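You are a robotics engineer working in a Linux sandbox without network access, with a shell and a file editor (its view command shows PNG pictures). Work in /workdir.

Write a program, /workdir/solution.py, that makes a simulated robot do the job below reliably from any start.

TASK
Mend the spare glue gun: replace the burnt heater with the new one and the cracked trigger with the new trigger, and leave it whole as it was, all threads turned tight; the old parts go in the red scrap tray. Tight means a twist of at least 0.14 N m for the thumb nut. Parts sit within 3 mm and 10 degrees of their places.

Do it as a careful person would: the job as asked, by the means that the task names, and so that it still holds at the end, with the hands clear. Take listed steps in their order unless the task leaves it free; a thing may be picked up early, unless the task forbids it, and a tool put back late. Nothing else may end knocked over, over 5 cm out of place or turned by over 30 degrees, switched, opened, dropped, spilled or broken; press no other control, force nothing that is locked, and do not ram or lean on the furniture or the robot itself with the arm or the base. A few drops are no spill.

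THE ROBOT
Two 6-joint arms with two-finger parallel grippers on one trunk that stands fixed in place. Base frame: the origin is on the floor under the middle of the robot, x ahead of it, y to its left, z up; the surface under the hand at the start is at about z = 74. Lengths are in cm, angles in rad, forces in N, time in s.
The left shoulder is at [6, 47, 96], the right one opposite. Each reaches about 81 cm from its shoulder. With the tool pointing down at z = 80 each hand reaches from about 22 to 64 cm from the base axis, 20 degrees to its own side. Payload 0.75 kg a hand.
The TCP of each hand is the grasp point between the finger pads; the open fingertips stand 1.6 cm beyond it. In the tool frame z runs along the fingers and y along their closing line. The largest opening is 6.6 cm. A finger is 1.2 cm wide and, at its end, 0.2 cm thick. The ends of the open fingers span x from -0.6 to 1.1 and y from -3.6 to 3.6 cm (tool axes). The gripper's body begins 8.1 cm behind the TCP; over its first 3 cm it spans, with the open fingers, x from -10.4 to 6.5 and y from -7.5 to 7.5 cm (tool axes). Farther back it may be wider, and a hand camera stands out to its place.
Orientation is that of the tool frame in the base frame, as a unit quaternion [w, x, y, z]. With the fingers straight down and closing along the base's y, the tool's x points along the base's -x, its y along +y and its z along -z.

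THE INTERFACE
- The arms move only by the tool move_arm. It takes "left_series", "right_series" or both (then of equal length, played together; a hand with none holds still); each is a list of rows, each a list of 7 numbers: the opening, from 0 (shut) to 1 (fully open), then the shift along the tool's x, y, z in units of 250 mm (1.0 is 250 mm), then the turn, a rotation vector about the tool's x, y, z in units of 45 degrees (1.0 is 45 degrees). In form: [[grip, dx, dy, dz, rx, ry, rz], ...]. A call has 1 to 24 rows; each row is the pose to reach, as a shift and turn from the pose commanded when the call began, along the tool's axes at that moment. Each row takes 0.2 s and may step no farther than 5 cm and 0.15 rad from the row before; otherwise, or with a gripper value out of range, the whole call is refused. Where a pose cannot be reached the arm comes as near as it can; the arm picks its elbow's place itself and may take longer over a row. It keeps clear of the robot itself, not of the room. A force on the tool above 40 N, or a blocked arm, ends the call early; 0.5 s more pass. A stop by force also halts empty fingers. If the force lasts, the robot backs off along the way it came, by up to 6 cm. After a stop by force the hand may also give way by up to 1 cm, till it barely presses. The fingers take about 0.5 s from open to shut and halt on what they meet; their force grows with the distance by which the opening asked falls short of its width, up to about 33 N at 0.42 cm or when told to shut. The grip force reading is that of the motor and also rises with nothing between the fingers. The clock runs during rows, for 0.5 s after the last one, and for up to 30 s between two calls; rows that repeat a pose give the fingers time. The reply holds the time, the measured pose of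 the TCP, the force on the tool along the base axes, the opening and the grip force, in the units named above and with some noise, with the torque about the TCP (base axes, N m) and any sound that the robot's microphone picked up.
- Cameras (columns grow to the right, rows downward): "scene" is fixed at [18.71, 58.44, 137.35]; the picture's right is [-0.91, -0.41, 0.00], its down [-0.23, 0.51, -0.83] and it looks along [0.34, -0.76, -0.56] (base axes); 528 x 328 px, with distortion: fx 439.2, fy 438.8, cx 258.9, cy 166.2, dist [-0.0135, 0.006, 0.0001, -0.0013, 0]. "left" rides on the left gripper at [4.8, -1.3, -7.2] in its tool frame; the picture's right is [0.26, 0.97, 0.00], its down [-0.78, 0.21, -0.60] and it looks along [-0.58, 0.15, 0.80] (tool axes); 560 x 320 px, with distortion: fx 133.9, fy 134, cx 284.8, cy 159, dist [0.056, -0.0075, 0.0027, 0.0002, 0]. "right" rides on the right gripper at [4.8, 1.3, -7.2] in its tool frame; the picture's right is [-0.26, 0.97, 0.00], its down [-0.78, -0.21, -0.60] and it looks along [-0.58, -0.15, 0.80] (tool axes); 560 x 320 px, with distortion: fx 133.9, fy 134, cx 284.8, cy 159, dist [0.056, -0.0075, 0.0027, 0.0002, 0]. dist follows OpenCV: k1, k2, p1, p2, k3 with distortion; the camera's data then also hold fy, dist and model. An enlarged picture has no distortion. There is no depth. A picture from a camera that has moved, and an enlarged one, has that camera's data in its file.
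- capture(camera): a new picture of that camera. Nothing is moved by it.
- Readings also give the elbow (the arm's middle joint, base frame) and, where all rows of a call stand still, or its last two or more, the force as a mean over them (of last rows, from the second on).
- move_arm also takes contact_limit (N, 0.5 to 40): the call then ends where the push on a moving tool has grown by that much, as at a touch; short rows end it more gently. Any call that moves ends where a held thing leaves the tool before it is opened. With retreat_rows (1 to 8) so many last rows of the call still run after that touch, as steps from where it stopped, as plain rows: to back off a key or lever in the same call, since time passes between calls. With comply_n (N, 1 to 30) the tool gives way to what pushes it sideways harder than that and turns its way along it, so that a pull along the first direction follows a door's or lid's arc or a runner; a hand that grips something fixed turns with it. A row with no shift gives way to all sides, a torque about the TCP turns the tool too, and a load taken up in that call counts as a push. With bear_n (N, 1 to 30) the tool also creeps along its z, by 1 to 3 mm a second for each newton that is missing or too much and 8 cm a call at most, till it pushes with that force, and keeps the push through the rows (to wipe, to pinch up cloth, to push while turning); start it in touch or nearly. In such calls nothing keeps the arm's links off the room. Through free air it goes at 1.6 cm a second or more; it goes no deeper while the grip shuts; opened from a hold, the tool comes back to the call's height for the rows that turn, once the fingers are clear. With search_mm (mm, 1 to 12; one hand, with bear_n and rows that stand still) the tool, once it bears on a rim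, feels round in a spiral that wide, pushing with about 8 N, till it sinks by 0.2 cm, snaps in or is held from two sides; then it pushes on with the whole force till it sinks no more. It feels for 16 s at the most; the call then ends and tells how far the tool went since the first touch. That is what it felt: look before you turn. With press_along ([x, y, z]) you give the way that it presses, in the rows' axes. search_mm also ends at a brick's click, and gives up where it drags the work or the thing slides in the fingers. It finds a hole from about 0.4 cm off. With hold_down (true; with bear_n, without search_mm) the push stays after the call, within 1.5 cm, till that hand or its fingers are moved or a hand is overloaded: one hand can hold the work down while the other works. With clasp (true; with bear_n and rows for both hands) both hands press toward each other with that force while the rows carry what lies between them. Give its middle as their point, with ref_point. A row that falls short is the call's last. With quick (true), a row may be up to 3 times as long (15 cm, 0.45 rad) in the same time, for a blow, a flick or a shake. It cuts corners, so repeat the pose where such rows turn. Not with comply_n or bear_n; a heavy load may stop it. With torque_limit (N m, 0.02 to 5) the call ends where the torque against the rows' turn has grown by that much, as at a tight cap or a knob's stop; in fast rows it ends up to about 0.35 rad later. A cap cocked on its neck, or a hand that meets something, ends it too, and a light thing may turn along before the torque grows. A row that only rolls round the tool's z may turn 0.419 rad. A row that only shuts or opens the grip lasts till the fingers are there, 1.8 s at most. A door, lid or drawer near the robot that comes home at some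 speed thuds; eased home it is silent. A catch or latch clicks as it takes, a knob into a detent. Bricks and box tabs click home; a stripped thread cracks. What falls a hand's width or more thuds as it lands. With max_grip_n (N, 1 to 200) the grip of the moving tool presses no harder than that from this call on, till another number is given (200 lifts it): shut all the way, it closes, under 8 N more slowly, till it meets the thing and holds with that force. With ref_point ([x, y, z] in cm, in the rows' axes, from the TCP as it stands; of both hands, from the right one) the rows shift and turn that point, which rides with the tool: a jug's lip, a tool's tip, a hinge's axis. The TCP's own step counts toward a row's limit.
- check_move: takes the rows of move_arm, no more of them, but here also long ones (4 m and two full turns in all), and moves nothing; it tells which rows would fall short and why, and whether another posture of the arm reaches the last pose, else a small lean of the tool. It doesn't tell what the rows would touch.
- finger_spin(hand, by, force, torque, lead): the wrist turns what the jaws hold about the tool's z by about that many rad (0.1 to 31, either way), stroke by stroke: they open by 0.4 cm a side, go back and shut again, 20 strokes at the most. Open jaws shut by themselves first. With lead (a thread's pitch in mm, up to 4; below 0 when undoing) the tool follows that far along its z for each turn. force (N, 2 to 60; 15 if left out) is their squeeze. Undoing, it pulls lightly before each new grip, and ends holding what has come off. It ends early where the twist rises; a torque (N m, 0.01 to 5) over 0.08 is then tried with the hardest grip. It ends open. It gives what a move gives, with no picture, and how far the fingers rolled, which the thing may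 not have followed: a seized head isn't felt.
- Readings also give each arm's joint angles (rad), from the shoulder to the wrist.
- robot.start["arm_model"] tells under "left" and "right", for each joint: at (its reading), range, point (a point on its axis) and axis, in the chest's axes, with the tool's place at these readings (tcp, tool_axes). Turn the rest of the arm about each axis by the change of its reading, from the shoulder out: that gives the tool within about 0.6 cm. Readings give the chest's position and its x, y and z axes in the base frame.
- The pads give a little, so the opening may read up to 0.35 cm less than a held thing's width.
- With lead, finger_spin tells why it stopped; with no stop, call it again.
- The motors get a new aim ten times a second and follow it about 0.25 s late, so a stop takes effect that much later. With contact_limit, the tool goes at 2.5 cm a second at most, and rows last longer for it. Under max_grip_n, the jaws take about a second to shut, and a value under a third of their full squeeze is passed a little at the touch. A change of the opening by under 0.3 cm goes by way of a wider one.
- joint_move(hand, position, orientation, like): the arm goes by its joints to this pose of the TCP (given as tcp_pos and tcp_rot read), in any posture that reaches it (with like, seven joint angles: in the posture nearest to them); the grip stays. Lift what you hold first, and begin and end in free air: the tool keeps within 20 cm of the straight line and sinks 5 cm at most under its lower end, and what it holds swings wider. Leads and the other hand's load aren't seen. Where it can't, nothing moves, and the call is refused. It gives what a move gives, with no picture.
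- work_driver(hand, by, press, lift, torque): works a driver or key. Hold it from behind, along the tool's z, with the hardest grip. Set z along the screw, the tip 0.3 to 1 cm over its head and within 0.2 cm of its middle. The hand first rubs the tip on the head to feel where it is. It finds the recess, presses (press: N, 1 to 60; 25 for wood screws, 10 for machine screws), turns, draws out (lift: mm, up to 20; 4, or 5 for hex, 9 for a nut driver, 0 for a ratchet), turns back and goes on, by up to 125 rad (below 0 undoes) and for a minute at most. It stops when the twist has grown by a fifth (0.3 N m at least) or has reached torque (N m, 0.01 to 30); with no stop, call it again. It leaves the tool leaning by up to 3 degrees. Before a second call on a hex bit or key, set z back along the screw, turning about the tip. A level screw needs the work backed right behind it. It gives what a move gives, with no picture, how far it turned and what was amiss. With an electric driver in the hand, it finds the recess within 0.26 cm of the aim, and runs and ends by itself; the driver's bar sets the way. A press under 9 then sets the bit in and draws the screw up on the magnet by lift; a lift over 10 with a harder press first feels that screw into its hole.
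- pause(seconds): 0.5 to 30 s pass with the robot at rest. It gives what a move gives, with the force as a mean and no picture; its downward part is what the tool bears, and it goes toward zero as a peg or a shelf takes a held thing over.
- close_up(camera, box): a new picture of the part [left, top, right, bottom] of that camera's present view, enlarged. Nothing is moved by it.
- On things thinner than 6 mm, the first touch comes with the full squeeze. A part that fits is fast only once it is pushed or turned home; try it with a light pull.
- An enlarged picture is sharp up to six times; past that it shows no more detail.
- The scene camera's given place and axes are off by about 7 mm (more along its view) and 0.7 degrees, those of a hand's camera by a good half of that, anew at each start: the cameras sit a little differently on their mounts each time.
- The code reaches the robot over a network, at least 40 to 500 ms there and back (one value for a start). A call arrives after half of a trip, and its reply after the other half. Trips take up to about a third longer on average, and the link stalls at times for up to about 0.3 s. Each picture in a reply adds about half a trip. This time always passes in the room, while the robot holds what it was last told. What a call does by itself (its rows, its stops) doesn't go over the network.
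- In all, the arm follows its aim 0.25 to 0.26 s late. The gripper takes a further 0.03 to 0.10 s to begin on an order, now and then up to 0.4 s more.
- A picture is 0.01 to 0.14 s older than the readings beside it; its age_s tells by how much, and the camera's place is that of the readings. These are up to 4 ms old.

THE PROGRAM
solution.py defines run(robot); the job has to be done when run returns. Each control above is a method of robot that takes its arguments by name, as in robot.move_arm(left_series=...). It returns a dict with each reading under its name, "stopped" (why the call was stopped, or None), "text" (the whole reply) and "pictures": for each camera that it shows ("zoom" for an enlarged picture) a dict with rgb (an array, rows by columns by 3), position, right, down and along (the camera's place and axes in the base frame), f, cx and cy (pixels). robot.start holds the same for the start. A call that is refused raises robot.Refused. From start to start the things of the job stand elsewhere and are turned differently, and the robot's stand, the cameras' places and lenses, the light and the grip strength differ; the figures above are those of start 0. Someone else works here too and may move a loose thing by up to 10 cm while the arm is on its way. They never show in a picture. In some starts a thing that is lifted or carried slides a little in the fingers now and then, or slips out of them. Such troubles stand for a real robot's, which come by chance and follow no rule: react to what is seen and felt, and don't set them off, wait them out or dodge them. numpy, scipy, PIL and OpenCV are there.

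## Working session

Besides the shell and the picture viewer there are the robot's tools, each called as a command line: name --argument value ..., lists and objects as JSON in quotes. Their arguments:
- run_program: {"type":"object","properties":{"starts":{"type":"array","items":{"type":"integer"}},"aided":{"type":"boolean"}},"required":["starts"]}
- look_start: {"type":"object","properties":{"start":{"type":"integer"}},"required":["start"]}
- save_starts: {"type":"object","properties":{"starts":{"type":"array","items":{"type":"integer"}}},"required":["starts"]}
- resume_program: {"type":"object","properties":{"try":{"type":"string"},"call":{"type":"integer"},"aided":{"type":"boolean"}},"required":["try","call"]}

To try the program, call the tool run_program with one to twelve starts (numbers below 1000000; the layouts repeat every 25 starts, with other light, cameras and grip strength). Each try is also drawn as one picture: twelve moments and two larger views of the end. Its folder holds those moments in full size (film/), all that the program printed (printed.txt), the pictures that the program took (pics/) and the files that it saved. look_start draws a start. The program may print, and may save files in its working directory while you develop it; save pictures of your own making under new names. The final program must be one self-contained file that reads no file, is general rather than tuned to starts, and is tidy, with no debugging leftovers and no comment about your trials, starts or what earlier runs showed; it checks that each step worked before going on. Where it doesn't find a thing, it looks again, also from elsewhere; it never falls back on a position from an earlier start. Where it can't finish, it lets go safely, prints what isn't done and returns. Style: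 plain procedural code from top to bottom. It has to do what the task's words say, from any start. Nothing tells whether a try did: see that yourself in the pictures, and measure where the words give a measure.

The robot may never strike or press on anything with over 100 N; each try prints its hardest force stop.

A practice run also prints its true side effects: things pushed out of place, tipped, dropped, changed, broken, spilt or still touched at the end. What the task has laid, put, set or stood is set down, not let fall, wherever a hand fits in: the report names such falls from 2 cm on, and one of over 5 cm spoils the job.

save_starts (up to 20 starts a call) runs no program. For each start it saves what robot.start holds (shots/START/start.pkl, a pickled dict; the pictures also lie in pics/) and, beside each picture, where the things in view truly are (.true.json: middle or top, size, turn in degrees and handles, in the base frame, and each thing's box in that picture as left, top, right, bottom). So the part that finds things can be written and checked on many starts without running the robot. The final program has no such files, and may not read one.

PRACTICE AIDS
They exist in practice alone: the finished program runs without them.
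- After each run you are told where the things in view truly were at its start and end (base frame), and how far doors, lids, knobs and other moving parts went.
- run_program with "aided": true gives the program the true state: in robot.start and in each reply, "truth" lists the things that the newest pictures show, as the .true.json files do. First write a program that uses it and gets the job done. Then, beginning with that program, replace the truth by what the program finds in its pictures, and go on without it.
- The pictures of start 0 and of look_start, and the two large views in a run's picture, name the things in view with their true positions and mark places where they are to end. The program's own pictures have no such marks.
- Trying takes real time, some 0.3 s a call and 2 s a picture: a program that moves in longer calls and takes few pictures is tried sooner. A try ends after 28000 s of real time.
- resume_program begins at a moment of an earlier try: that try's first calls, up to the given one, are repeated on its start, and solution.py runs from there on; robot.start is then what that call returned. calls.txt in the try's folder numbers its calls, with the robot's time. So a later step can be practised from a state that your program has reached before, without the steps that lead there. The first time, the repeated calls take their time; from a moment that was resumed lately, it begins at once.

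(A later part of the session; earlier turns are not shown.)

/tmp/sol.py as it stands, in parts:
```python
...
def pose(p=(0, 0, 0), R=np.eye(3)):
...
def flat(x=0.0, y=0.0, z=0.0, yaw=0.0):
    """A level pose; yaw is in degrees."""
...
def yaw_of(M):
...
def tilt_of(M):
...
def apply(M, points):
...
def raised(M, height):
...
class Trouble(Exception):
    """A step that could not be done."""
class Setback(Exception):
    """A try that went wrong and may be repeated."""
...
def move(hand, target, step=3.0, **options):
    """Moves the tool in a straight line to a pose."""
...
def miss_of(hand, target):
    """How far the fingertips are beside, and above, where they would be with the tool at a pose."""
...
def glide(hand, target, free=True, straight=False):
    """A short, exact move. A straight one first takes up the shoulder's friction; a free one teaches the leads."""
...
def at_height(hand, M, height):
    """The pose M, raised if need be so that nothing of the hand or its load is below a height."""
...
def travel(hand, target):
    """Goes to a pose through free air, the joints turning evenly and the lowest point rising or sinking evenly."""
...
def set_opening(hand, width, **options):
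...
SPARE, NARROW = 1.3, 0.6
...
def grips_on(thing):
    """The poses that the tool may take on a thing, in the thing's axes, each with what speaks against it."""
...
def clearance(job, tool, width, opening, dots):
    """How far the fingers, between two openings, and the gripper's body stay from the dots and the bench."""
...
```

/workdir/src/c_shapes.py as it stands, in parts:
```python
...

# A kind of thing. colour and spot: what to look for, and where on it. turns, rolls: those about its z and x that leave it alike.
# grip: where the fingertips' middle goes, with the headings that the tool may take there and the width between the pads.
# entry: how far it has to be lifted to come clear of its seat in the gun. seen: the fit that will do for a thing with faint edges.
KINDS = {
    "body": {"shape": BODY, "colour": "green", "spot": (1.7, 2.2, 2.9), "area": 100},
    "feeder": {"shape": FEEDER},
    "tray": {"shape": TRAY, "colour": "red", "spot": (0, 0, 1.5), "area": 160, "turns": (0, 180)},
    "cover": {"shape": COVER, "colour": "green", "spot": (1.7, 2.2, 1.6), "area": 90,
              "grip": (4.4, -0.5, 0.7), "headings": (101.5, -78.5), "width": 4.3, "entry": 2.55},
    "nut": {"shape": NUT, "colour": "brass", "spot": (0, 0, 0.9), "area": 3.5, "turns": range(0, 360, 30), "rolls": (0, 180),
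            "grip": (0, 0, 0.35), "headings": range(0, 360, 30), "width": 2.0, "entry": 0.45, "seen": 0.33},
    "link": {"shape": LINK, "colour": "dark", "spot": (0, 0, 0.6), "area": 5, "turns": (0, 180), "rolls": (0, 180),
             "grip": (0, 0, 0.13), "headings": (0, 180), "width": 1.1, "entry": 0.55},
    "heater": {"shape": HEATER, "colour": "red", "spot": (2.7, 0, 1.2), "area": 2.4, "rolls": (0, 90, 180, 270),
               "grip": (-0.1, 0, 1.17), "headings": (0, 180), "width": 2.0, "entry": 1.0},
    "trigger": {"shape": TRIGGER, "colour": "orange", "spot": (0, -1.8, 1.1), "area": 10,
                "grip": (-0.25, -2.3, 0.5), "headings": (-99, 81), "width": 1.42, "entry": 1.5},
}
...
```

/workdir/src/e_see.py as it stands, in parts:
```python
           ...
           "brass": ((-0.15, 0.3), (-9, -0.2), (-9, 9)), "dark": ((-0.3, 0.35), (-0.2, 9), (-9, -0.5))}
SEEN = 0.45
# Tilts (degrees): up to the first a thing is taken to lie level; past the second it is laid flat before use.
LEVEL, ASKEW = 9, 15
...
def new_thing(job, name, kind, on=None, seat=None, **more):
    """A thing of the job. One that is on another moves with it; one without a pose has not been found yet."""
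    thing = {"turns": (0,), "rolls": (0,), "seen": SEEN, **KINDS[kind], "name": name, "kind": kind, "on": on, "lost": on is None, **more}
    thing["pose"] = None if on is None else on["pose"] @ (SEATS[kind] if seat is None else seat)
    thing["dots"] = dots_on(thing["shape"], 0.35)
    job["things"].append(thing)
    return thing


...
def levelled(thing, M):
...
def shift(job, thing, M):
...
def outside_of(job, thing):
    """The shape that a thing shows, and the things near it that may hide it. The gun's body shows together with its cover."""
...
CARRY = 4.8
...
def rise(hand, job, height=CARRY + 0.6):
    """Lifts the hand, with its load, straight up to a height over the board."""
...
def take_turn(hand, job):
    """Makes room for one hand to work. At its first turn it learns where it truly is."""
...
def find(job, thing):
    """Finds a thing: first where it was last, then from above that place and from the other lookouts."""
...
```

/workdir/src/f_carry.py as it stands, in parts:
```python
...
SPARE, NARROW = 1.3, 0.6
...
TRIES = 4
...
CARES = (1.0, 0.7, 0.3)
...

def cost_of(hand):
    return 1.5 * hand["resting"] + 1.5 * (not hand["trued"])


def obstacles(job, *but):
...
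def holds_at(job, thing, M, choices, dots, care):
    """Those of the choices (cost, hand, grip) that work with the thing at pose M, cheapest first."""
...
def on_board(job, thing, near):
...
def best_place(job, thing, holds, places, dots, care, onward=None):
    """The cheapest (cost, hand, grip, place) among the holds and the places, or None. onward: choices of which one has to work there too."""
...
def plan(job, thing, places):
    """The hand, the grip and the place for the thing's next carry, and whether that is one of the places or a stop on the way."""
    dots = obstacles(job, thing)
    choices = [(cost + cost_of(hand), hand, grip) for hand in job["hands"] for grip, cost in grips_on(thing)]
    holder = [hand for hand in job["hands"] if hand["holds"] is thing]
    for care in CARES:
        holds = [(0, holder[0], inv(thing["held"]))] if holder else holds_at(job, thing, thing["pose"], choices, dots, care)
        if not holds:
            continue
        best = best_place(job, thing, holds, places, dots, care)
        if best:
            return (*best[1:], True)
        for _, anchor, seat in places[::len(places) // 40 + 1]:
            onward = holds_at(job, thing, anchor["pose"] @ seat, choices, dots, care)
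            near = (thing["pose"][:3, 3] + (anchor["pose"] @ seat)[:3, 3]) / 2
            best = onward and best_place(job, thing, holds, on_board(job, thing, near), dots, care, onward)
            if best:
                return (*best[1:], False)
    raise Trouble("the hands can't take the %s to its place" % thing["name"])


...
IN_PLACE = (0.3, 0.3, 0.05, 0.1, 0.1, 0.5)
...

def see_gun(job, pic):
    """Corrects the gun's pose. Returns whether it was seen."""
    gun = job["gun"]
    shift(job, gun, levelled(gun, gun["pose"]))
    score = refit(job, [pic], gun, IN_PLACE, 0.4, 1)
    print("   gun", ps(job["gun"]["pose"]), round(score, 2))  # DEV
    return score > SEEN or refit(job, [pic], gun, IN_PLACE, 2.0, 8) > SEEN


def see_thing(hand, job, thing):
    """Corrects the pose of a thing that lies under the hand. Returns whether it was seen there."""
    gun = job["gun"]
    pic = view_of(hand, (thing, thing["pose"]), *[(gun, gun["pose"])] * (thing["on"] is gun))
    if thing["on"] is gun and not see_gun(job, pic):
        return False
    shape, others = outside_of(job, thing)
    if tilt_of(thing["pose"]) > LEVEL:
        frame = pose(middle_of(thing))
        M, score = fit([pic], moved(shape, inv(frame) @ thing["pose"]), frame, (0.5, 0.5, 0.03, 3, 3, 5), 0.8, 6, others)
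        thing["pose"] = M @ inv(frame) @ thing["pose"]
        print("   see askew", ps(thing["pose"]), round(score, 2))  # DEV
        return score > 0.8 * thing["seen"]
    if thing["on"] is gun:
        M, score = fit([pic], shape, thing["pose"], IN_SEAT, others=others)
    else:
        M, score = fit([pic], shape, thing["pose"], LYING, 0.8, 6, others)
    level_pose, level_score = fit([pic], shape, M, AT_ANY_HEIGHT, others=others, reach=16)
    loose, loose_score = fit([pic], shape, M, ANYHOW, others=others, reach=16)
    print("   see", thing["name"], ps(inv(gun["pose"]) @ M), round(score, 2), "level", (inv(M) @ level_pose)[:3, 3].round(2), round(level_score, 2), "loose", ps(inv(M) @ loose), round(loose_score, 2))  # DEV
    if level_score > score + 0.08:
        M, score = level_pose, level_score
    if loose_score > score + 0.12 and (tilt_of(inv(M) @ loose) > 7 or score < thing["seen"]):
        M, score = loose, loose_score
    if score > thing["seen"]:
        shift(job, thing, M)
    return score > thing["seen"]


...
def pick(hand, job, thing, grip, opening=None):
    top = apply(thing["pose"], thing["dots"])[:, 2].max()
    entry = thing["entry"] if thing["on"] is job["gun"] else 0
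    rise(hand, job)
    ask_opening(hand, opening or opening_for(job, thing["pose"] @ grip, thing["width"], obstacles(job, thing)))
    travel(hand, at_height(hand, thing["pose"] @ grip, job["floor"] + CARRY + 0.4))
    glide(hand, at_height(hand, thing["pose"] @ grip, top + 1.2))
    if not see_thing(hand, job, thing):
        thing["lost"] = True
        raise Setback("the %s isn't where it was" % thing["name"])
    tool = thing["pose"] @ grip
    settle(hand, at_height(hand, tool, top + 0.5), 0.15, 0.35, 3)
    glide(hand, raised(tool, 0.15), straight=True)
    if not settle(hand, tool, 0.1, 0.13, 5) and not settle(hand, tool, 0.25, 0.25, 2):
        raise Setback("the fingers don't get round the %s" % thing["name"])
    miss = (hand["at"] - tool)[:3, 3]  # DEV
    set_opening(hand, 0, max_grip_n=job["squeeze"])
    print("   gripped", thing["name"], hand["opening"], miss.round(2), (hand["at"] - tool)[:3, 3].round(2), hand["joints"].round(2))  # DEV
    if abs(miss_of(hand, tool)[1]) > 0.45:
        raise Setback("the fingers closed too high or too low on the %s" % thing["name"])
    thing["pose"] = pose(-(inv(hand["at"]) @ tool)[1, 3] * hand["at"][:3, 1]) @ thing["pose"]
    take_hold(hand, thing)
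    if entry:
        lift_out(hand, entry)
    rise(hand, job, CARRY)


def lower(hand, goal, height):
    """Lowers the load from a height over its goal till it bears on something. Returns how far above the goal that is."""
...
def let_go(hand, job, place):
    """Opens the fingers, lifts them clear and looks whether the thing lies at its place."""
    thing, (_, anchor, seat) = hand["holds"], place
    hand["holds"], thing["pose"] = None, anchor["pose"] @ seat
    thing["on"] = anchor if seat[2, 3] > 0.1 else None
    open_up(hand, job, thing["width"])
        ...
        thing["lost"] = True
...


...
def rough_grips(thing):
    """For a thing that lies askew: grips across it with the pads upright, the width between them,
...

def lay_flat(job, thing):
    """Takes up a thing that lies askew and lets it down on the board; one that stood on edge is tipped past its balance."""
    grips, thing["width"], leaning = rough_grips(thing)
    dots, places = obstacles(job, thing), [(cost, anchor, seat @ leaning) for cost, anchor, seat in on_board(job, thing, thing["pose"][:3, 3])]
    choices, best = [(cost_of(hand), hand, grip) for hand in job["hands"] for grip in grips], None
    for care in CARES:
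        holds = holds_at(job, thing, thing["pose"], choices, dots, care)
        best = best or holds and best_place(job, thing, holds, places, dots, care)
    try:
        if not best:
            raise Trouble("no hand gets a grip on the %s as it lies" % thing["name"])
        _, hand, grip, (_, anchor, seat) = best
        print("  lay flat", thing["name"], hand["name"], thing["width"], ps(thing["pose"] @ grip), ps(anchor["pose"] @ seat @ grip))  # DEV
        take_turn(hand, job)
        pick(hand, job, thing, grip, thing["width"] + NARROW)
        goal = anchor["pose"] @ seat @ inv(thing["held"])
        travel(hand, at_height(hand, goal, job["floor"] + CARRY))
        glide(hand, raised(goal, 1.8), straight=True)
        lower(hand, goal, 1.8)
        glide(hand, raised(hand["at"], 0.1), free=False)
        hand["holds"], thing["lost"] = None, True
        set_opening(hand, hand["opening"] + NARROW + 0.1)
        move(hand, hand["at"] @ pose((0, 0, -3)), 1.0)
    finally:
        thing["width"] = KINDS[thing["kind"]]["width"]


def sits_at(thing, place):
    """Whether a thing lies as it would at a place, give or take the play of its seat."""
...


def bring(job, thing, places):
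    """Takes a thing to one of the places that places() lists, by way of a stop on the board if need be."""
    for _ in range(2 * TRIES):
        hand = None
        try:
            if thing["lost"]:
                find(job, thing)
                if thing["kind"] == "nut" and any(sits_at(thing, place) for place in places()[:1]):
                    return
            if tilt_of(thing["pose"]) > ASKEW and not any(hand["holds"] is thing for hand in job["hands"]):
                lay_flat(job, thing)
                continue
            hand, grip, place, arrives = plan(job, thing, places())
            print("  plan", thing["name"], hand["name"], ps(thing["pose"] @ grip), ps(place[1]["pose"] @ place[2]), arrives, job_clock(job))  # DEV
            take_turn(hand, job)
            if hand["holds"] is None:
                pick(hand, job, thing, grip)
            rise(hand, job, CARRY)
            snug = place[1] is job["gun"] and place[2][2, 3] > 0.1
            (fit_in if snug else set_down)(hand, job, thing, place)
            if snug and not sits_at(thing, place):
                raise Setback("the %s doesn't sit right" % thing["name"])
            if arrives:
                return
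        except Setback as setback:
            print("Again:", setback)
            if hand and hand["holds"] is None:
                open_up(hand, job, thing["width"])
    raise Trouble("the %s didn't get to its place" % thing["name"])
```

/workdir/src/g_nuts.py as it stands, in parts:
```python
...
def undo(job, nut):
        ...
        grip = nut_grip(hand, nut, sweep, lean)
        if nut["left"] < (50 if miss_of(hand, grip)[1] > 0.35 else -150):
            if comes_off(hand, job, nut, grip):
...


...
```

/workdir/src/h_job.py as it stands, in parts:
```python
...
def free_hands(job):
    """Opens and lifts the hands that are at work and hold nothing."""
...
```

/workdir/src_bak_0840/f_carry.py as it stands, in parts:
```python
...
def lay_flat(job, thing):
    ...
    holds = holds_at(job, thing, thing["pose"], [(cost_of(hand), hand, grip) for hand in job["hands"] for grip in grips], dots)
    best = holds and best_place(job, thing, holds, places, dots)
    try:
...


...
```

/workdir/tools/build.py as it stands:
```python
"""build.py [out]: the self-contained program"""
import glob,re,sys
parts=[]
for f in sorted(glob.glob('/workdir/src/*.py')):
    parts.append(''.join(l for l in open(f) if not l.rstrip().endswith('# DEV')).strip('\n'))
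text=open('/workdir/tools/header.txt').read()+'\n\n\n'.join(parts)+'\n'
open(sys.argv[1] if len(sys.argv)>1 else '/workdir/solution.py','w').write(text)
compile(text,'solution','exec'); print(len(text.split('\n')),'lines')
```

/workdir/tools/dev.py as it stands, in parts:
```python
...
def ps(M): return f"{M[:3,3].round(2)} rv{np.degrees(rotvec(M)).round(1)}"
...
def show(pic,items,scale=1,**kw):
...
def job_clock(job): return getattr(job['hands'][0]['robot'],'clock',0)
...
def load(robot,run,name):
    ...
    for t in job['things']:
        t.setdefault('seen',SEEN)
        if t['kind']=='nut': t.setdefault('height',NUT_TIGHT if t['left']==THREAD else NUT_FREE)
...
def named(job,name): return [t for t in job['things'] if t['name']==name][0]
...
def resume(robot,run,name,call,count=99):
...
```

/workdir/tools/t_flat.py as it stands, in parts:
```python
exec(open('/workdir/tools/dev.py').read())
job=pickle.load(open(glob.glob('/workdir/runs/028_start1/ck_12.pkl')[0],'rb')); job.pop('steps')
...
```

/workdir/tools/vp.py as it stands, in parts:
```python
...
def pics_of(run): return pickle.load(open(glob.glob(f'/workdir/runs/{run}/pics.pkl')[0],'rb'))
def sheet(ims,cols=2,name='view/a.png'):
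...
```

View /workdir/view/a.png

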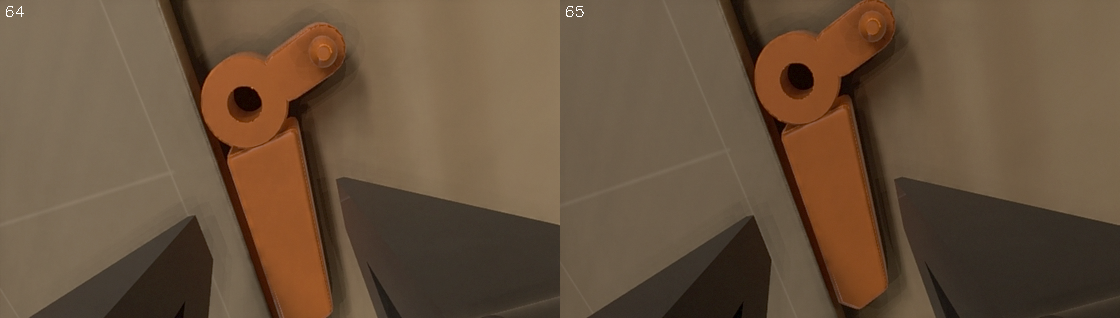

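```bash
cd /workdir; grep -B6 -A14 "link has shifted" runs/040_start233/printed.txt | cut -c1-230; for r in 230 231 233 236 239; do echo $r; grep "^   gun" runs/040_start$r/printed.txt | awk '{print $NF}' | sort -n | head -14 | tr '\n' ' '; echo;  grep "^   nut" runs/040_start$r/printed.txt | awk '{print $NF}' | sort -n | head -14 | tr '\n' ' '; echo; done; grep -h "twist" runs/040_*/printed.txt | awk '$2>0.15' | tr '\n' ' '; grep -h risen runs/040_*/printed.txt
```

```text
   see feeder [4.22 5.   0.33] rv[ 0.  -0.   0.1] 0.78 level [-0.02 -0.05  0.05] 0.78 loose [ 0.02 -0.02  0.04] rv[ 0.2 -1.5 -0.6] 0.81
  plan link right [ 31.71 -10.2   77.17] rv[-122.7  123.8    8.8] [48.04 -4.48 76.85] rv[  0.1  -0.1 138.5] True 757.8
   see link [  9.78 -12.33   0.36] rv[-0.3 -0.4  1. ] 0.72 level [ 0.02 -0.01  0.03] 0.74 loose [ 0.06 -0.02  0.1 ] rv[-0.1 -1.5 -0.3] 0.77
   gripped link 1.03 [ 0.04 -0.01 -0.03] [ 0.08  0.04 -0.06] [ 0.92  0.57  1.78  0.13  0.69 -0.75]
   load [ 0.08 -0.04 -0.  ] rv[0.  0.  0.1] 0.75 loose [0.05 0.03 0.05] rv[ 0.  -0.7 -0.2] 0.77
   gun [44.4  -1.09 75.25] rv[  0.1   0.  -91. ] 0.82
Again: the link has shifted in the fingers
  plan link right [48.07 -4.72 81.54] rv[ 61.2 161.4  -4.8] [31.53 -8.07 75.22] rv[  0.1   0.  -91. ] False 777.0
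   load [-0.03  0.01 -0.02] rv[-0.   0.2 -0.3] 0.68 loose [-0.04 -0.02  0.06] rv[ 0.  -0.5  0.2] 0.69
   lower [ 0.05 -0.02  0.05] ([0.01, 0.01, 0.17], 1.0) ([0.14, 0.16, 0.18], 7.8)
   see link [  6.87 -12.65   0.01] rv[-0.1  0.1  0.3] 0.66 level [ 0.1  -0.01  0.15] 0.68 loose [ 0.15 -0.02  0.22] rv[-0.8 -1.4 -0.3] 0.72
  plan link left [31.64 -6.86 76.88] rv[ 115.2 -116.6   21.1] [48.13 -4.34 77.07] rv[  0.1  -0.  -41.3] True 795.0
   see link [  6.51 -12.66   0.08] rv[-0.1  0.2  0.1] 0.67 level [0.02 0.   0.18] 0.73 loose [0.03 0.01 0.19] rv[ 0.4 -0.6 -0.1] 0.73
   gripped link 1.01 [0.05 0.08 0.03] [-0.15  0.01  0.03] [1.11 0.86 1.25 0.24 0.72 2.53]
   load [ 0.05 -0.    0.01] rv[-0.1  0.  -0.1] 0.67 loose [ 0.09 -0.02 -0.08] rv[-0.8  0.4 -0. ] 0.74
   gun [44.61 -1.26 75.32] rv[ -0.   -0.1 -91.9] 0.79
   load [0.01 0.   0.01] rv[-0.1  0.  -0.1] 0.68 loose [ 0.04 -0.02 -0.07] rv[-0.7 -0.5  0.1] 0.73
   gun [44.63 -1.3  75.42] rv[ -0.   -0.1 -91.7] 0.76
   lower [ 0.08 -0.05  0.12] ([-0.04, 0.05, 0.27], 1.8) ([-0.08, 0.1, -0.2], 2.5) ([-0.01, -0.01, -0.23], 3.8) ([0.06, -0.12, -0.24], 9.3)
   gun [44.62 -1.29 75.35] rv[  0.    0.  -91.6] 0.79
   see link [3.24 3.7  1.82] rv[-0.  -0.  50.5] 0.77 level [-0.   -0.01 -0.1 ] 0.8 loose [ 0.   -0.03 -0.08] rv[-2.4 -1.2  0.1] 0.84
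230
0.66 0.67 0.67 0.69 0.69 0.71 0.73 0.73 0.73 0.75 0.75 0.75 0.76 0.76 
0.5 0.53 0.53 0.53 0.54 0.54 0.54 0.54 0.54 0.54 0.54 0.54 0.55 0.55 
231
0.44 0.45 0.46 0.48 0.5 0.54 0.55 0.56 0.57 0.57 0.57 0.58 0.58 0.58 
0.46 0.47 0.47 0.48 0.49 0.49 0.51 0.52 0.53 0.54 0.54 0.55 0.55 0.56 
233
0.64 0.65 0.66 0.67 0.71 0.71 0.72 0.72 0.73 0.73 0.73 0.73 0.74 0.74 
0.52 0.53 0.53 0.54 0.54 0.54 0.55 0.55 0.55 0.55 0.55 0.56 0.56 0.56 
236
0.57 0.59 0.6 0.6 0.61 0.61 0.61 0.62 0.7 0.7 0.73 0.73 0.74 0.74 
0.59 0.59 0.6 0.61 0.61 0.62 0.62 0.62 0.62 0.63 0.63 0.63 0.63 0.64 
239
0.55 0.57 0.58 0.6 0.62 0.64 0.64 0.65 0.65 0.65 0.65 0.66 0.66 0.66 
0.51 0.52 0.52 0.52 0.54 0.54 0.55 0.55 0.56 0.56 0.57 0.58 0.58 0.58 
   twist 0.27 959.4    twist 0.24 1105.6    twist 0.24 680.0    twist 0.24 821.0    twist 0.29 1200.3    twist 0.28 1365.5    twist 0.23 640.9    twist 0.24 650.0    twist 0.24 798.7    risen -0.01 of [0.12 0.6 ] [0.94, 0.93]
   risen -0.02 of [0.19 1.08] [0.92, 0.31]
   risen -0.02 of [0.07 0.52] [0.99, 0.99]
   risen 0.02 of [0.08 0.91] [0.98, 0.97]
   risen 0.0 of [0.14 0.42] [0.61, 0.61]
   risen -0.01 of [0.12 0.84] [0.63, 0.63]
   risen 0.04 of [0.06 0.57] [0.93, 0.94]
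   risen 0.01 of [0.06 0.65] [0.95, 0.92]
   risen 0.0 of [0.05 0.98] [0.97, 0.88]
   risen -0.07 of [0.09 1.03] [0.92, 0.49]
   risen 0.0 of [0.06 0.54] [0.93, 0.93]
   risen -0.11 of [0.04 0.7 ] [0.97, 0.7]
   risen -0.04 of [0.12 0.9 ] [0.95, 0.87]
   risen 0.04 of [0.1  0.55] [0.68, 0.68]
   risen 0.03 of [0.06 0.79] [0.7, 0.69]
   risen -0.04 of [0.15 0.66] [0.92, 0.92]
   risen -0.01 of [0.07 0.7 ] [0.94, 0.94]
   risen -0.05 of [0.12 1.18] [0.96, 0.52]
   risen -0.01 of [0.2  0.83] [0.64, 0.64]
   risen 0.03 of [0.1  0.69] [0.99, 0.99]
   risen 0.01 of [0.18 0.68] [0.99, 0.98]
   risen 0.02 of [0.13 1.07] [0.98, 0.62]
```

```bash
cd /workdir; for r in 230 231 233 236 239; do echo == $r; grep "stroke" runs/040_start$r/printed.txt | sed 's/[][]/ /g' | awk '{ if ($4>0.3 || $5>0.3 || $5<-0.3) print}' ; grep -h "lower \[" runs/040_start$r/printed.txt | wc -l; done; grep "lay flat\|inspect\|plan" runs/040_start233/printed.txt | cut -c1-170
```

```text
== 230
   stroke  0.07 0.13   0.25 0.46  1.88 3.1 78.4
   stroke  0.05 0.17   0.25 0.41  1.88 2.6 181.9
   stroke   0.11 -0.02   0.15 0.34  1.78 -1.2 223.2
   stroke  0.12 0.14   0.39 0.48  1.75 2.9 243.8
   stroke  0.13 0.19   0.4  0.45  1.87 3.3 273.4
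   stroke  0.06 0.19   0.2  0.47  1.82 1.4 293.3
   stroke   0.04 -0.11    0.38 -0.45  1.83 0.3 743.9
   stroke  0.08 0.05    0.46 -0.47  1.82 0.3 755.0
   stroke  0.02 0.      0.32 -0.3   1.88 -0.1 765.2
   stroke   0.14 -0.19    0.49 -0.45  1.87 -0.5 805.0
   stroke  0.05 0.09    0.33 -0.12  1.77 0.1 815.3
   stroke   0.1  -0.13    0.35 -0.27  1.87 0.5 866.4
   stroke   0.03 -0.02    0.33 -0.2   1.76 0.0 886.9
   stroke   0.11 -0.04    0.15 -0.33  1.9 -0.2 897.3
   stroke   0.05 -0.02    0.31 -0.34  1.76 0.6 907.7
15
== 231
12
== 233
   stroke  0.09 0.17   0.29 0.37  1.78 1.1 118.9
   stroke  0.1  0.06   0.27 0.55  1.91 3.4 141.8
   stroke   0.11 -0.01   0.14 0.52  1.9 3.4 177.8
   stroke  0.05 0.12   0.18 0.31  1.76 1.8 260.2
   stroke  0.08 0.05   0.2  0.54  1.89 3.1 286.7
   stroke  0.09 0.08   0.11 0.35  1.85 1.9 310.9
   stroke  0.09 0.05   0.26 0.33  1.89 3.8 324.1
   stroke   0.05 -0.16    0.19 -0.63  1.79 0.3 961.7
   stroke   0.03 -0.03    0.2  -0.34  1.86 -0.8 985.7
   stroke   0.04 -0.05    0.2  -0.42  1.78 0.2 997.7
   stroke   0.16 -0.17    0.3  -0.34  1.89 0.5 1020.7
   stroke   0.07 -0.03    0.07 -0.34  1.85 0.0 1055.9
   stroke   0.11 -0.05   0.05 0.41  1.89 7.3 1146.7
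   stroke  0.06 0.06   0.09 0.57  1.74 10.1 1167.1
14
== 236
   stroke  0.14 0.29   0.18 0.37  1.9 1.1 171.8
7
== 239
   stroke   0.19 -0.07   0.08 0.35  1.88 0.4 74.0
   stroke  0.07 0.14   0.08 0.35  1.88 5.3 100.8
   stroke   0.09 -0.12    0.17 -0.66  1.83 -1.0 536.3
   stroke   0.07 -0.09    0.1  -0.31  1.85 -1.6 578.7
14
   inspect glue gun [42.93 -1.42 75.03] rv[ -2.1   0.9 -89.9] 2 0.82
   inspect scrap tray [ 34.2  -28.63  75.23] rv[ 0.8  0.2 88.5] 1 0.81
   inspect new heater [ 38.79 -13.99  75.16] rv[-0.9  0.4 43.7] 1 0.82
   inspect new trigger [ 58.1  -30.66  75.67] rv[-119.2    3.5 -134.8] 83 0.54
  plan upper nut right [50.66 -2.43 81.69] rv[-129.2   98.5   28.1] [ 47.32 -14.54  75.16] rv[  0.   -0.1 118.5] True 340.9
  plan lower nut right [39.69 -6.8  81.56] rv[177.1  31.5  -0.3] [ 43.36 -18.46  75.2 ] rv[ -0.   -0.1 -90.9] True 449.1
  plan cover right [43.47 -5.73 78.79] rv[179.2  16.6   0. ] [31.81  7.73 75.17] rv[ -0.   -0.  -60.9] True 462.6
  plan link left [47.45 -3.85 78.73] rv[158.7 -60.9  29.5] [ 31.51 -10.16  75.26] rv[  0.  -0. -91.] True 494.1
  plan burnt heater right [49.6   1.83 78.29] rv[-113.9 -112.   -26.3] [ 36.14 -25.19  75.63] rv[ 0.   0.  -1.5] True 565.0
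  plan cracked trigger right [43.78 -1.13 77.81] rv[178.4 -14.   12.5] [ 38.56 -31.77  75.65] rv[ -0.   -0.  -91.3] True 605.8
  plan new heater right [ 39.45 -13.35  77.81] rv[  57.9 -144.1   13.4] [49.39  2.78 75.62] rv[  0.1   0.  -90.5] True 641.0
  lay flat new trigger right 1.4606751719267899 [ 58.81 -28.71  77.11] rv[-130.1 -124.4    0. ] [ 52.06 -30.83  77.53] rv[  31.4 -150.8  -61. ]
   inspect new trigger [ 52.96 -28.53  75.32] rv[  2.3   1.6 -60.2] 3 0.75
  plan new trigger right [ 50.95 -29.46  77.44] rv[-31.1 169.3   2.2] [46.66 -1.48 75.73] rv[  0.   -0.  -90.5] True 718.1
  plan link right [ 31.71 -10.2   77.17] rv[-122.7  123.8    8.8] [48.04 -4.48 76.85] rv[  0.1  -0.1 138.5] True 757.8
  plan link right [48.07 -4.72 81.54] rv[ 61.2 161.4  -4.8] [31.53 -8.07 75.22] rv[  0.1   0.  -91. ] False 777.0
  plan link left [31.64 -6.86 76.88] rv[ 115.2 -116.6   21.1] [48.13 -4.34 77.07] rv[  0.1  -0.  -41.3] True 795.0
  plan cover right [33.37  3.76 77.49] rv[169.   62.1   0.4] [44.62 -1.29 76.65] rv[  0.    0.  -91.6] True 843.4
  plan upper nut right [ 47.1  -13.58  77.13] rv[151.  -81.9  19.8] [50.6  -1.99 78.71] rv[   0.    -0.  -121.4] True 904.3
  plan lower nut right [ 43.36 -18.68  77.11] rv[134.9 118.8   0. ] [39.74 -6.35 78.67] rv[  0.    0.1 -92.2] True 1204.4
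```

```bash
cd /workdir; grep -n -B12 -A10 "Again" runs/040_start231/printed.txt | cut -c1-120; cat > tools/t_x.py <<'E'
__name__='t'; exec(open('/workdir/tools/vp.py').read())
class R: pass
run='040_start231'
P=pics_of(run); job=load(R(),run,'02'); gun=job['gun']
print([ (k,p.get('n')) for k,p in enumerate(P)][60:90])
ims=[]
for k,p in enumerate(P):
    tips=apply(inv(gun['pose'])@p['tool'],(0,0,TIP))
    if k>60 and p['opening']>3 and norm(tips[:2]-STUDS[0])<1 and tips[2]<4.5:
        shape,others=outside_of(job,gun); nut=[(NUT,gun['pose']@flat(*STUDS[0],3.2))]
        M,s=fit([p],shape,gun['pose'],IN_PLACE,0.4,1,nut); M2,s2=fit([p],shape,M,(0.3,0.3,0.5,3,3,1.5),0.4,1,nut,14)
        print(k,ps(inv(gun['pose'])@M),round(s,2),ps(inv(gun['pose'])@M2),round(s2,2))
        if s<0.55 and len(ims)<4: ims.append(show(p,[(shape,M)]))
sheet(ims)
E
python3 tools/t_x.py
```

```text
195-   nut [49.05 -6.31 78.62] 3.388 0.53
196-   stroke [0.12 0.02] [0.17 0.22] 1.92 7.4 525.5
197-   left 1865 1502
198-   gun [42.84 -5.54 75.24] rv[ -0.2   0.1 -90. ] 0.46
199-   nut [49.01 -6.29 78.56] 3.35 0.55
200-   stroke [0.07 0.01] [ 0.11 -0.2 ] 1.81 1.7 535.3
201-   left 1570 1333
202-   gun [42.84 -5.57 75.22] rv[ -0.2   0.2 -90.4] 0.45
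203-   nut [49.   -6.36 78.5 ] 3.302 0.58
204-   stroke [0.19 0.13] [0.23 0.09] 1.85 4.9 546.2
205-   left 1275 1114
206-   gun [42.85 -5.57 75.22] rv[ -0.   -0.  -90.4] 0.44
207:Again: the gun doesn't show under the upper nut
208-   gun [42.87 -5.48 75.23] rv[ -0.    0.  -91.2] 0.79
209-   nut [49.01 -6.35 78.38] 3.151 0.52
210-   gun [42.85 -5.61 75.27] rv[  0.    0.1 -91. ] 0.69
211-   nut [48.98 -6.47 78.4 ] 3.136 0.59
212-   stroke [ 0.08 -0.05] [ 0.14 -0.13] 1.89 -0.2 567.5
213-   left 680 368
214-   gun [42.83 -5.67 75.27] rv[ -0.1   0.1 -91. ] 0.7
215-   nut [48.97 -6.53 78.34] 3.085 0.58
216-   stroke [ 0.04 -0.05] [ 0.05 -0.17] 1.77 -0.4 578.1
217-   left 385 138
[(60, 262), (61, 270), (62, 273), (63, 288), (64, 293), (65, 299), (66, 303), (67, 315), (68, 316), (69, 320), (70, 328), (71, 331), (72, 345), (73, 349), (74, 362), (75, 365), (76, 387), (77, 391), (78, 399), (79, 401), (80, 412), (81, 415), (82, 419), (83, 423), (84, 427), (85, 433), (86, 439), (87, 443), (88, 449), (89, 455)]
82 [-0.1  -0.08  0.04] rv[-0.2 -0.   1.1] 0.54 [-0.09 -0.11  0.11] rv[-0.9 -0.1  1.1] 0.61
84 [-0.06 -0.12  0.01] rv[-0.2 -0.   0.9] 0.45 [-0.05 -0.14  0.15] rv[-1.3 -0.2  0.9] 0.57
85 [-0.07 -0.08  0.04] rv[-0.2 -0.   0.6] 0.44 [-0.03 -0.08  0.25] rv[-1.4 -0.4  0.5] 0.61
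87 [-0.02 -0.12  0.07] rv[-0.   0.   0.3] 0.69 [-0.05 -0.12  0.1 ] rv[-0.3  0.6  0.3] 0.71
88 [ 0.04 -0.13  0.06] rv[-0.1 -0.   0.3] 0.69 [ 0.04 -0.15  0.1 ] rv[-0.5 -0.2  0.4] 0.71
89 [ 0.02 -0.2   0.05] rv[ 0.  -0.   0.2] 0.82 [ 0.06 -0.19  0.05] rv[ 0.2 -0.6  0.1] 0.84
90 [-0.03 -0.21  0.06] rv[-0.  -0.   0.6] 0.78 [ 0.05 -0.23  0.15] rv[-0.2 -0.6  0.4] 0.84
91 [ 0.01 -0.19  0.06] rv[ 0. -0. -0.] 0.79 [ 0.04 -0.21  0.1 ] rv[-0.3 -0.2 -0.1] 0.81
92 [ 0.04 -0.21  0.07] rv[ 0.  -0.   0.1] 0.77 [ 0.1  -0.22  0.16] rv[-0.4 -0.3  0. ] 0.81
93 [ 0.02 -0.19  0.07] rv[ 0.  -0.   0.1] 0.77 [ 0.09 -0.21  0.16] rv[-0.6 -0.3  0.1] 0.81
94 [ 0.04 -0.2   0.07] rv[ 0.  -0.   0.2] 0.77 [ 0.09 -0.22  0.15] rv[-0.5 -0.2  0.1] 0.81
95 [-0.06 -0.18  0.06] rv[ 0.  -0.  -0.2] 0.77 [ 0.06 -0.2   0.18] rv[-0.3 -0.7 -0.4] 0.83
96 [-0.08 -0.18 -0.01] rv[-0.  -0.  -0.7] 0.83 [-0.08 -0.18 -0.02] rv[-0.1 -0.2 -0.7] 0.84
```

```bash
cd /workdir; python3 - <<'E'
def sub(f,a,b):
    s=open(f).read(); assert s.count(a)==1,(f,a,s.count(a)); open(f,'w').write(s.replace(a,b))
f='src/f_carry.py'
s=open(f).read()
a=s.index('def see_gun'); b=s.index('def see_thing')
s=s[:a]+'''def see_gun(job, pic):
    """Corrects the gun's pose. Returns whether it was seen."""
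    gun = job["gun"]
    (shape, others), guess = outside_of(job, gun), levelled(gun, gun["pose"])
    M, score = fit([pic], shape, guess, IN_PLACE, 0.4, 1, others)
    if score < SEEN:
        M, score = max((M, score), fit([pic], shape, guess, IN_PLACE, 2.0, 8, others), key=lambda t: t[1])
    if score > FAINT:
        shift(job, gun, M)
    print("   gun", ps(job["gun"]["pose"]), round(score, 2))  # DEV
    return score > FAINT


'''+s[b:]
open(f,'w').write(s)
sub('src/e_see.py','SEEN = 0.45\n','')
sub('src/c_shapes.py','''# A kind of thing. colour''','''# How well a shape has to fit a picture, as a rule and where its edges are faint.
SEEN, FAINT = 0.45, 0.33

# A kind of thing. colour''')
sub('src/c_shapes.py','''# entry: how far it has to be lifted to come clear of its seat in the gun. seen: the fit that will do for a thing with faint edges.''','''# spares: other grips, for a thing that lies too close to something. entry: how far it has to be lifted to come clear of its seat.''')
sub('src/c_shapes.py','''"width": 2.0, "entry": 0.45, "seen": 0.33},''','''"width": 2.0, "entry": 0.45, "seen": FAINT,
            "spares": [{"headings": (yaw, yaw + 180)} for yaw in (0, 90, 45, 135)]},''')
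sub('src/c_shapes.py','''"width": 1.1, "entry": 0.55},''','''"width": 1.1, "entry": 0.55, "spares": [{"headings": (90, 270), "width": 4.5}]},''')
sub('src/c_shapes.py','''"headings": (0, 180), "width": 2.0, "entry": 1.0},''','''"headings": (0, 180), "width": 2.0, "entry": 1.0, "spares": [{"grip": (-0.1, 0, 1.5)}]},''')
sub('src/c_shapes.py','''"width": 1.42, "entry": 1.5},''','''"width": 1.42, "entry": 1.5,
                "spares": [{"grip": (1.7, 0.29, 0.6), "headings": (9.5, 189.5), "width": 0.95}]},''')
sub('src/e_see.py','"rolls": (0,), "seen": SEEN, **KINDS','"rolls": (0,), "seen": SEEN, "cramped": 0, **KINDS')
sub(f,'''def cost_of(hand):''','''def choose_grip(thing):
    """Gives a thing its usual grip or, each time that the fingers found no room, the next of its spare ones. Returns whether it is a spare."""
    kind = KINDS[thing["kind"]]
    grips = [{}] + kind.get("spares", [])
    spare = grips[thing["cramped"] % len(grips)]
    thing.update({key: spare.get(key, kind[key]) for key in ("grip", "headings", "width")})
    return bool(spare)


def cost_of(hand):''')
sub(f,'''    raise Trouble("the hands can't take the %s to its place" % thing["name"])''','''    thing["cramped"] += not holder
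    raise Setback("the hands can't take the %s to its place" % thing["name"])''')
sub(f,'''        raise Setback("the fingers don't get round the %s" % thing["name"])
    miss =''','''        thing["cramped"] += thing["on"] is None and hand["push"] > TOUCH
        raise Setback("the fingers don't get round the %s" % thing["name"])
    miss =''')
sub(f,'''    hand["holds"], thing["pose"] = None, anchor["pose"] @ seat
''','''    hand["holds"], thing["pose"], thing["cramped"] = None, anchor["pose"] @ seat, 0
''')
sub(f,'''    best = holds and best_place''','''    best = holds and best_place''') if False else None
s=open(f).read()
a=s.index('def lay_flat'); b=s.index('def sits_at')
s=s[:a]+'''def lay_flat(job, thing):
    """Takes up a thing that lies askew and lets it down on the board; one that stood on edge is tipped past its balance."""
    grips, thing["width"], leaning = rough_grips(thing)
    dots, places = obstacles(job, thing), [(cost, anchor, seat @ leaning) for cost, anchor, seat in on_board(job, thing, thing["pose"][:3, 3])]
    choices, best = [(cost_of(hand), hand, grip) for hand in job["hands"] for grip in grips], None
    for care in CARES:
        holds = holds_at(job, thing, thing["pose"], choices, dots, care)
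        best = best or holds and best_place(job, thing, holds, places, dots, care)
    if not best:
        raise Trouble("no hand gets a grip on the %s as it lies" % thing["name"])
    _, hand, grip, (_, anchor, seat) = best
    print("  lay flat", thing["name"], hand["name"], thing["width"], ps(thing["pose"] @ grip), ps(anchor["pose"] @ seat @ grip))  # DEV
    take_turn(hand, job)
    pick(hand, job, thing, grip, thing["width"] + NARROW)
    goal = anchor["pose"] @ seat @ inv(thing["held"])
    travel(hand, at_height(hand, goal, job["floor"] + CARRY))
    glide(hand, raised(goal, 1.8), straight=True)
    lower(hand, goal, 1.8)
    glide(hand, raised(hand["at"], 0.1), free=False)
    hand["holds"], thing["lost"], thing["cramped"] = None, True, 0
    set_opening(hand, hand["opening"] + NARROW + 0.1)
    move(hand, hand["at"] @ pose((0, 0, -3)), 1.0)


'''+s[b:]
a=s.index('def bring')
s=s[:a]+'''def bring(job, thing, places):
    """Takes a thing to one of the places that places() lists, by way of a stop on the board if need be."""
    for _ in range(3 * TRIES):
        try:
            if thing["lost"]:
                find(job, thing)
                if thing["kind"] == "nut" and any(sits_at(thing, place) for place in places()[:1]):
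                    return
            held = any(hand["holds"] is thing for hand in job["hands"])
            if tilt_of(thing["pose"]) > ASKEW and not held:
                lay_flat(job, thing)
                continue
            spare = choose_grip(thing)
            hand, grip, place, arrives = plan(job, thing, on_board(job, thing, thing["pose"][:3, 3]) if spare else places())
            print("  plan", thing["name"], hand["name"], ps(thing["pose"] @ grip), ps(place[1]["pose"] @ place[2]), arrives, spare, job_clock(job))  # DEV
            take_turn(hand, job)
            if not held:
                pick(hand, job, thing, grip)
            rise(hand, job, CARRY)
            snug = place[1] is job["gun"] and place[2][2, 3] > 0.1
            (fit_in if snug else set_down)(hand, job, thing, place)
            if snug and not sits_at(thing, place):
                raise Setback("the %s doesn't sit right" % thing["name"])
            if arrives and not spare:
                return
        except Setback as setback:
            print("Again:", setback)
            free_hands(job)
    raise Trouble("the %s didn't get to its place" % thing["name"])
'''
open(f,'w').write(s)
sub('src/g_nuts.py','''(50 if miss_of(hand, grip)[1] > 0.35 else -150)''','''(50 if not lean and miss_of(hand, grip)[1] > 0.35 else -150)''')
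s=open('tools/dev.py').read()
s=s.replace("t.setdefault('seen',SEEN)","t.setdefault('seen',SEEN); t.setdefault('cramped',0)")
open('tools/dev.py','w').write(s)
E
grep -n -A9 "^def free_hands" src/h_job.py; diff <(sed -n '/^def bring/,$p' src_bak_0840/f_carry.py) <(sed -n '/^def bring/,$p' src/f_carry.py)
```

```text
35:def free_hands(job):
36-    """Opens and lifts the hands that are at work and hold nothing."""
37-    for hand in job["hands"]:
38-        if not hand["resting"] and hand["holds"] is None:
39-            if hand["sent grip"] == 0:
40-                open_up(hand, job, max(hand["opening"], 1.0))
41-            rise(hand, job)
42-
43-
44-def repeat(step, job, *things):
3,4c3
<     for _ in range(2 * TRIES):
<         hand = None
---
>     for _ in range(3 * TRIES):
10c9,10
<             if tilt_of(thing["pose"]) > ASKEW and not any(hand["holds"] is thing for hand in job["hands"]):
---
>             held = any(hand["holds"] is thing for hand in job["hands"])
>             if tilt_of(thing["pose"]) > ASKEW and not held:
13,14c13,15
<             hand, grip, place, arrives = plan(job, thing, places())
<             print("  plan", thing["name"], hand["name"], ps(thing["pose"] @ grip), ps(place[1]["pose"] @ place[2]), arrives, job_clock(job))  # DEV
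---
>             spare = choose_grip(thing)
>             hand, grip, place, arrives = plan(job, thing, on_board(job, thing, thing["pose"][:3, 3]) if spare else places())
>             print("  plan", thing["name"], hand["name"], ps(thing["pose"] @ grip), ps(place[1]["pose"] @ place[2]), arrives, spare, job_clock(job))  # DEV
16c17
<             if hand["holds"] is None:
---
>             if not held:
23c24
<             if arrives:
---
>             if arrives and not spare:
27,28c28
<             if hand and hand["holds"] is None:
<                 open_up(hand, job, thing["width"])
---
>             free_hands(job)
```

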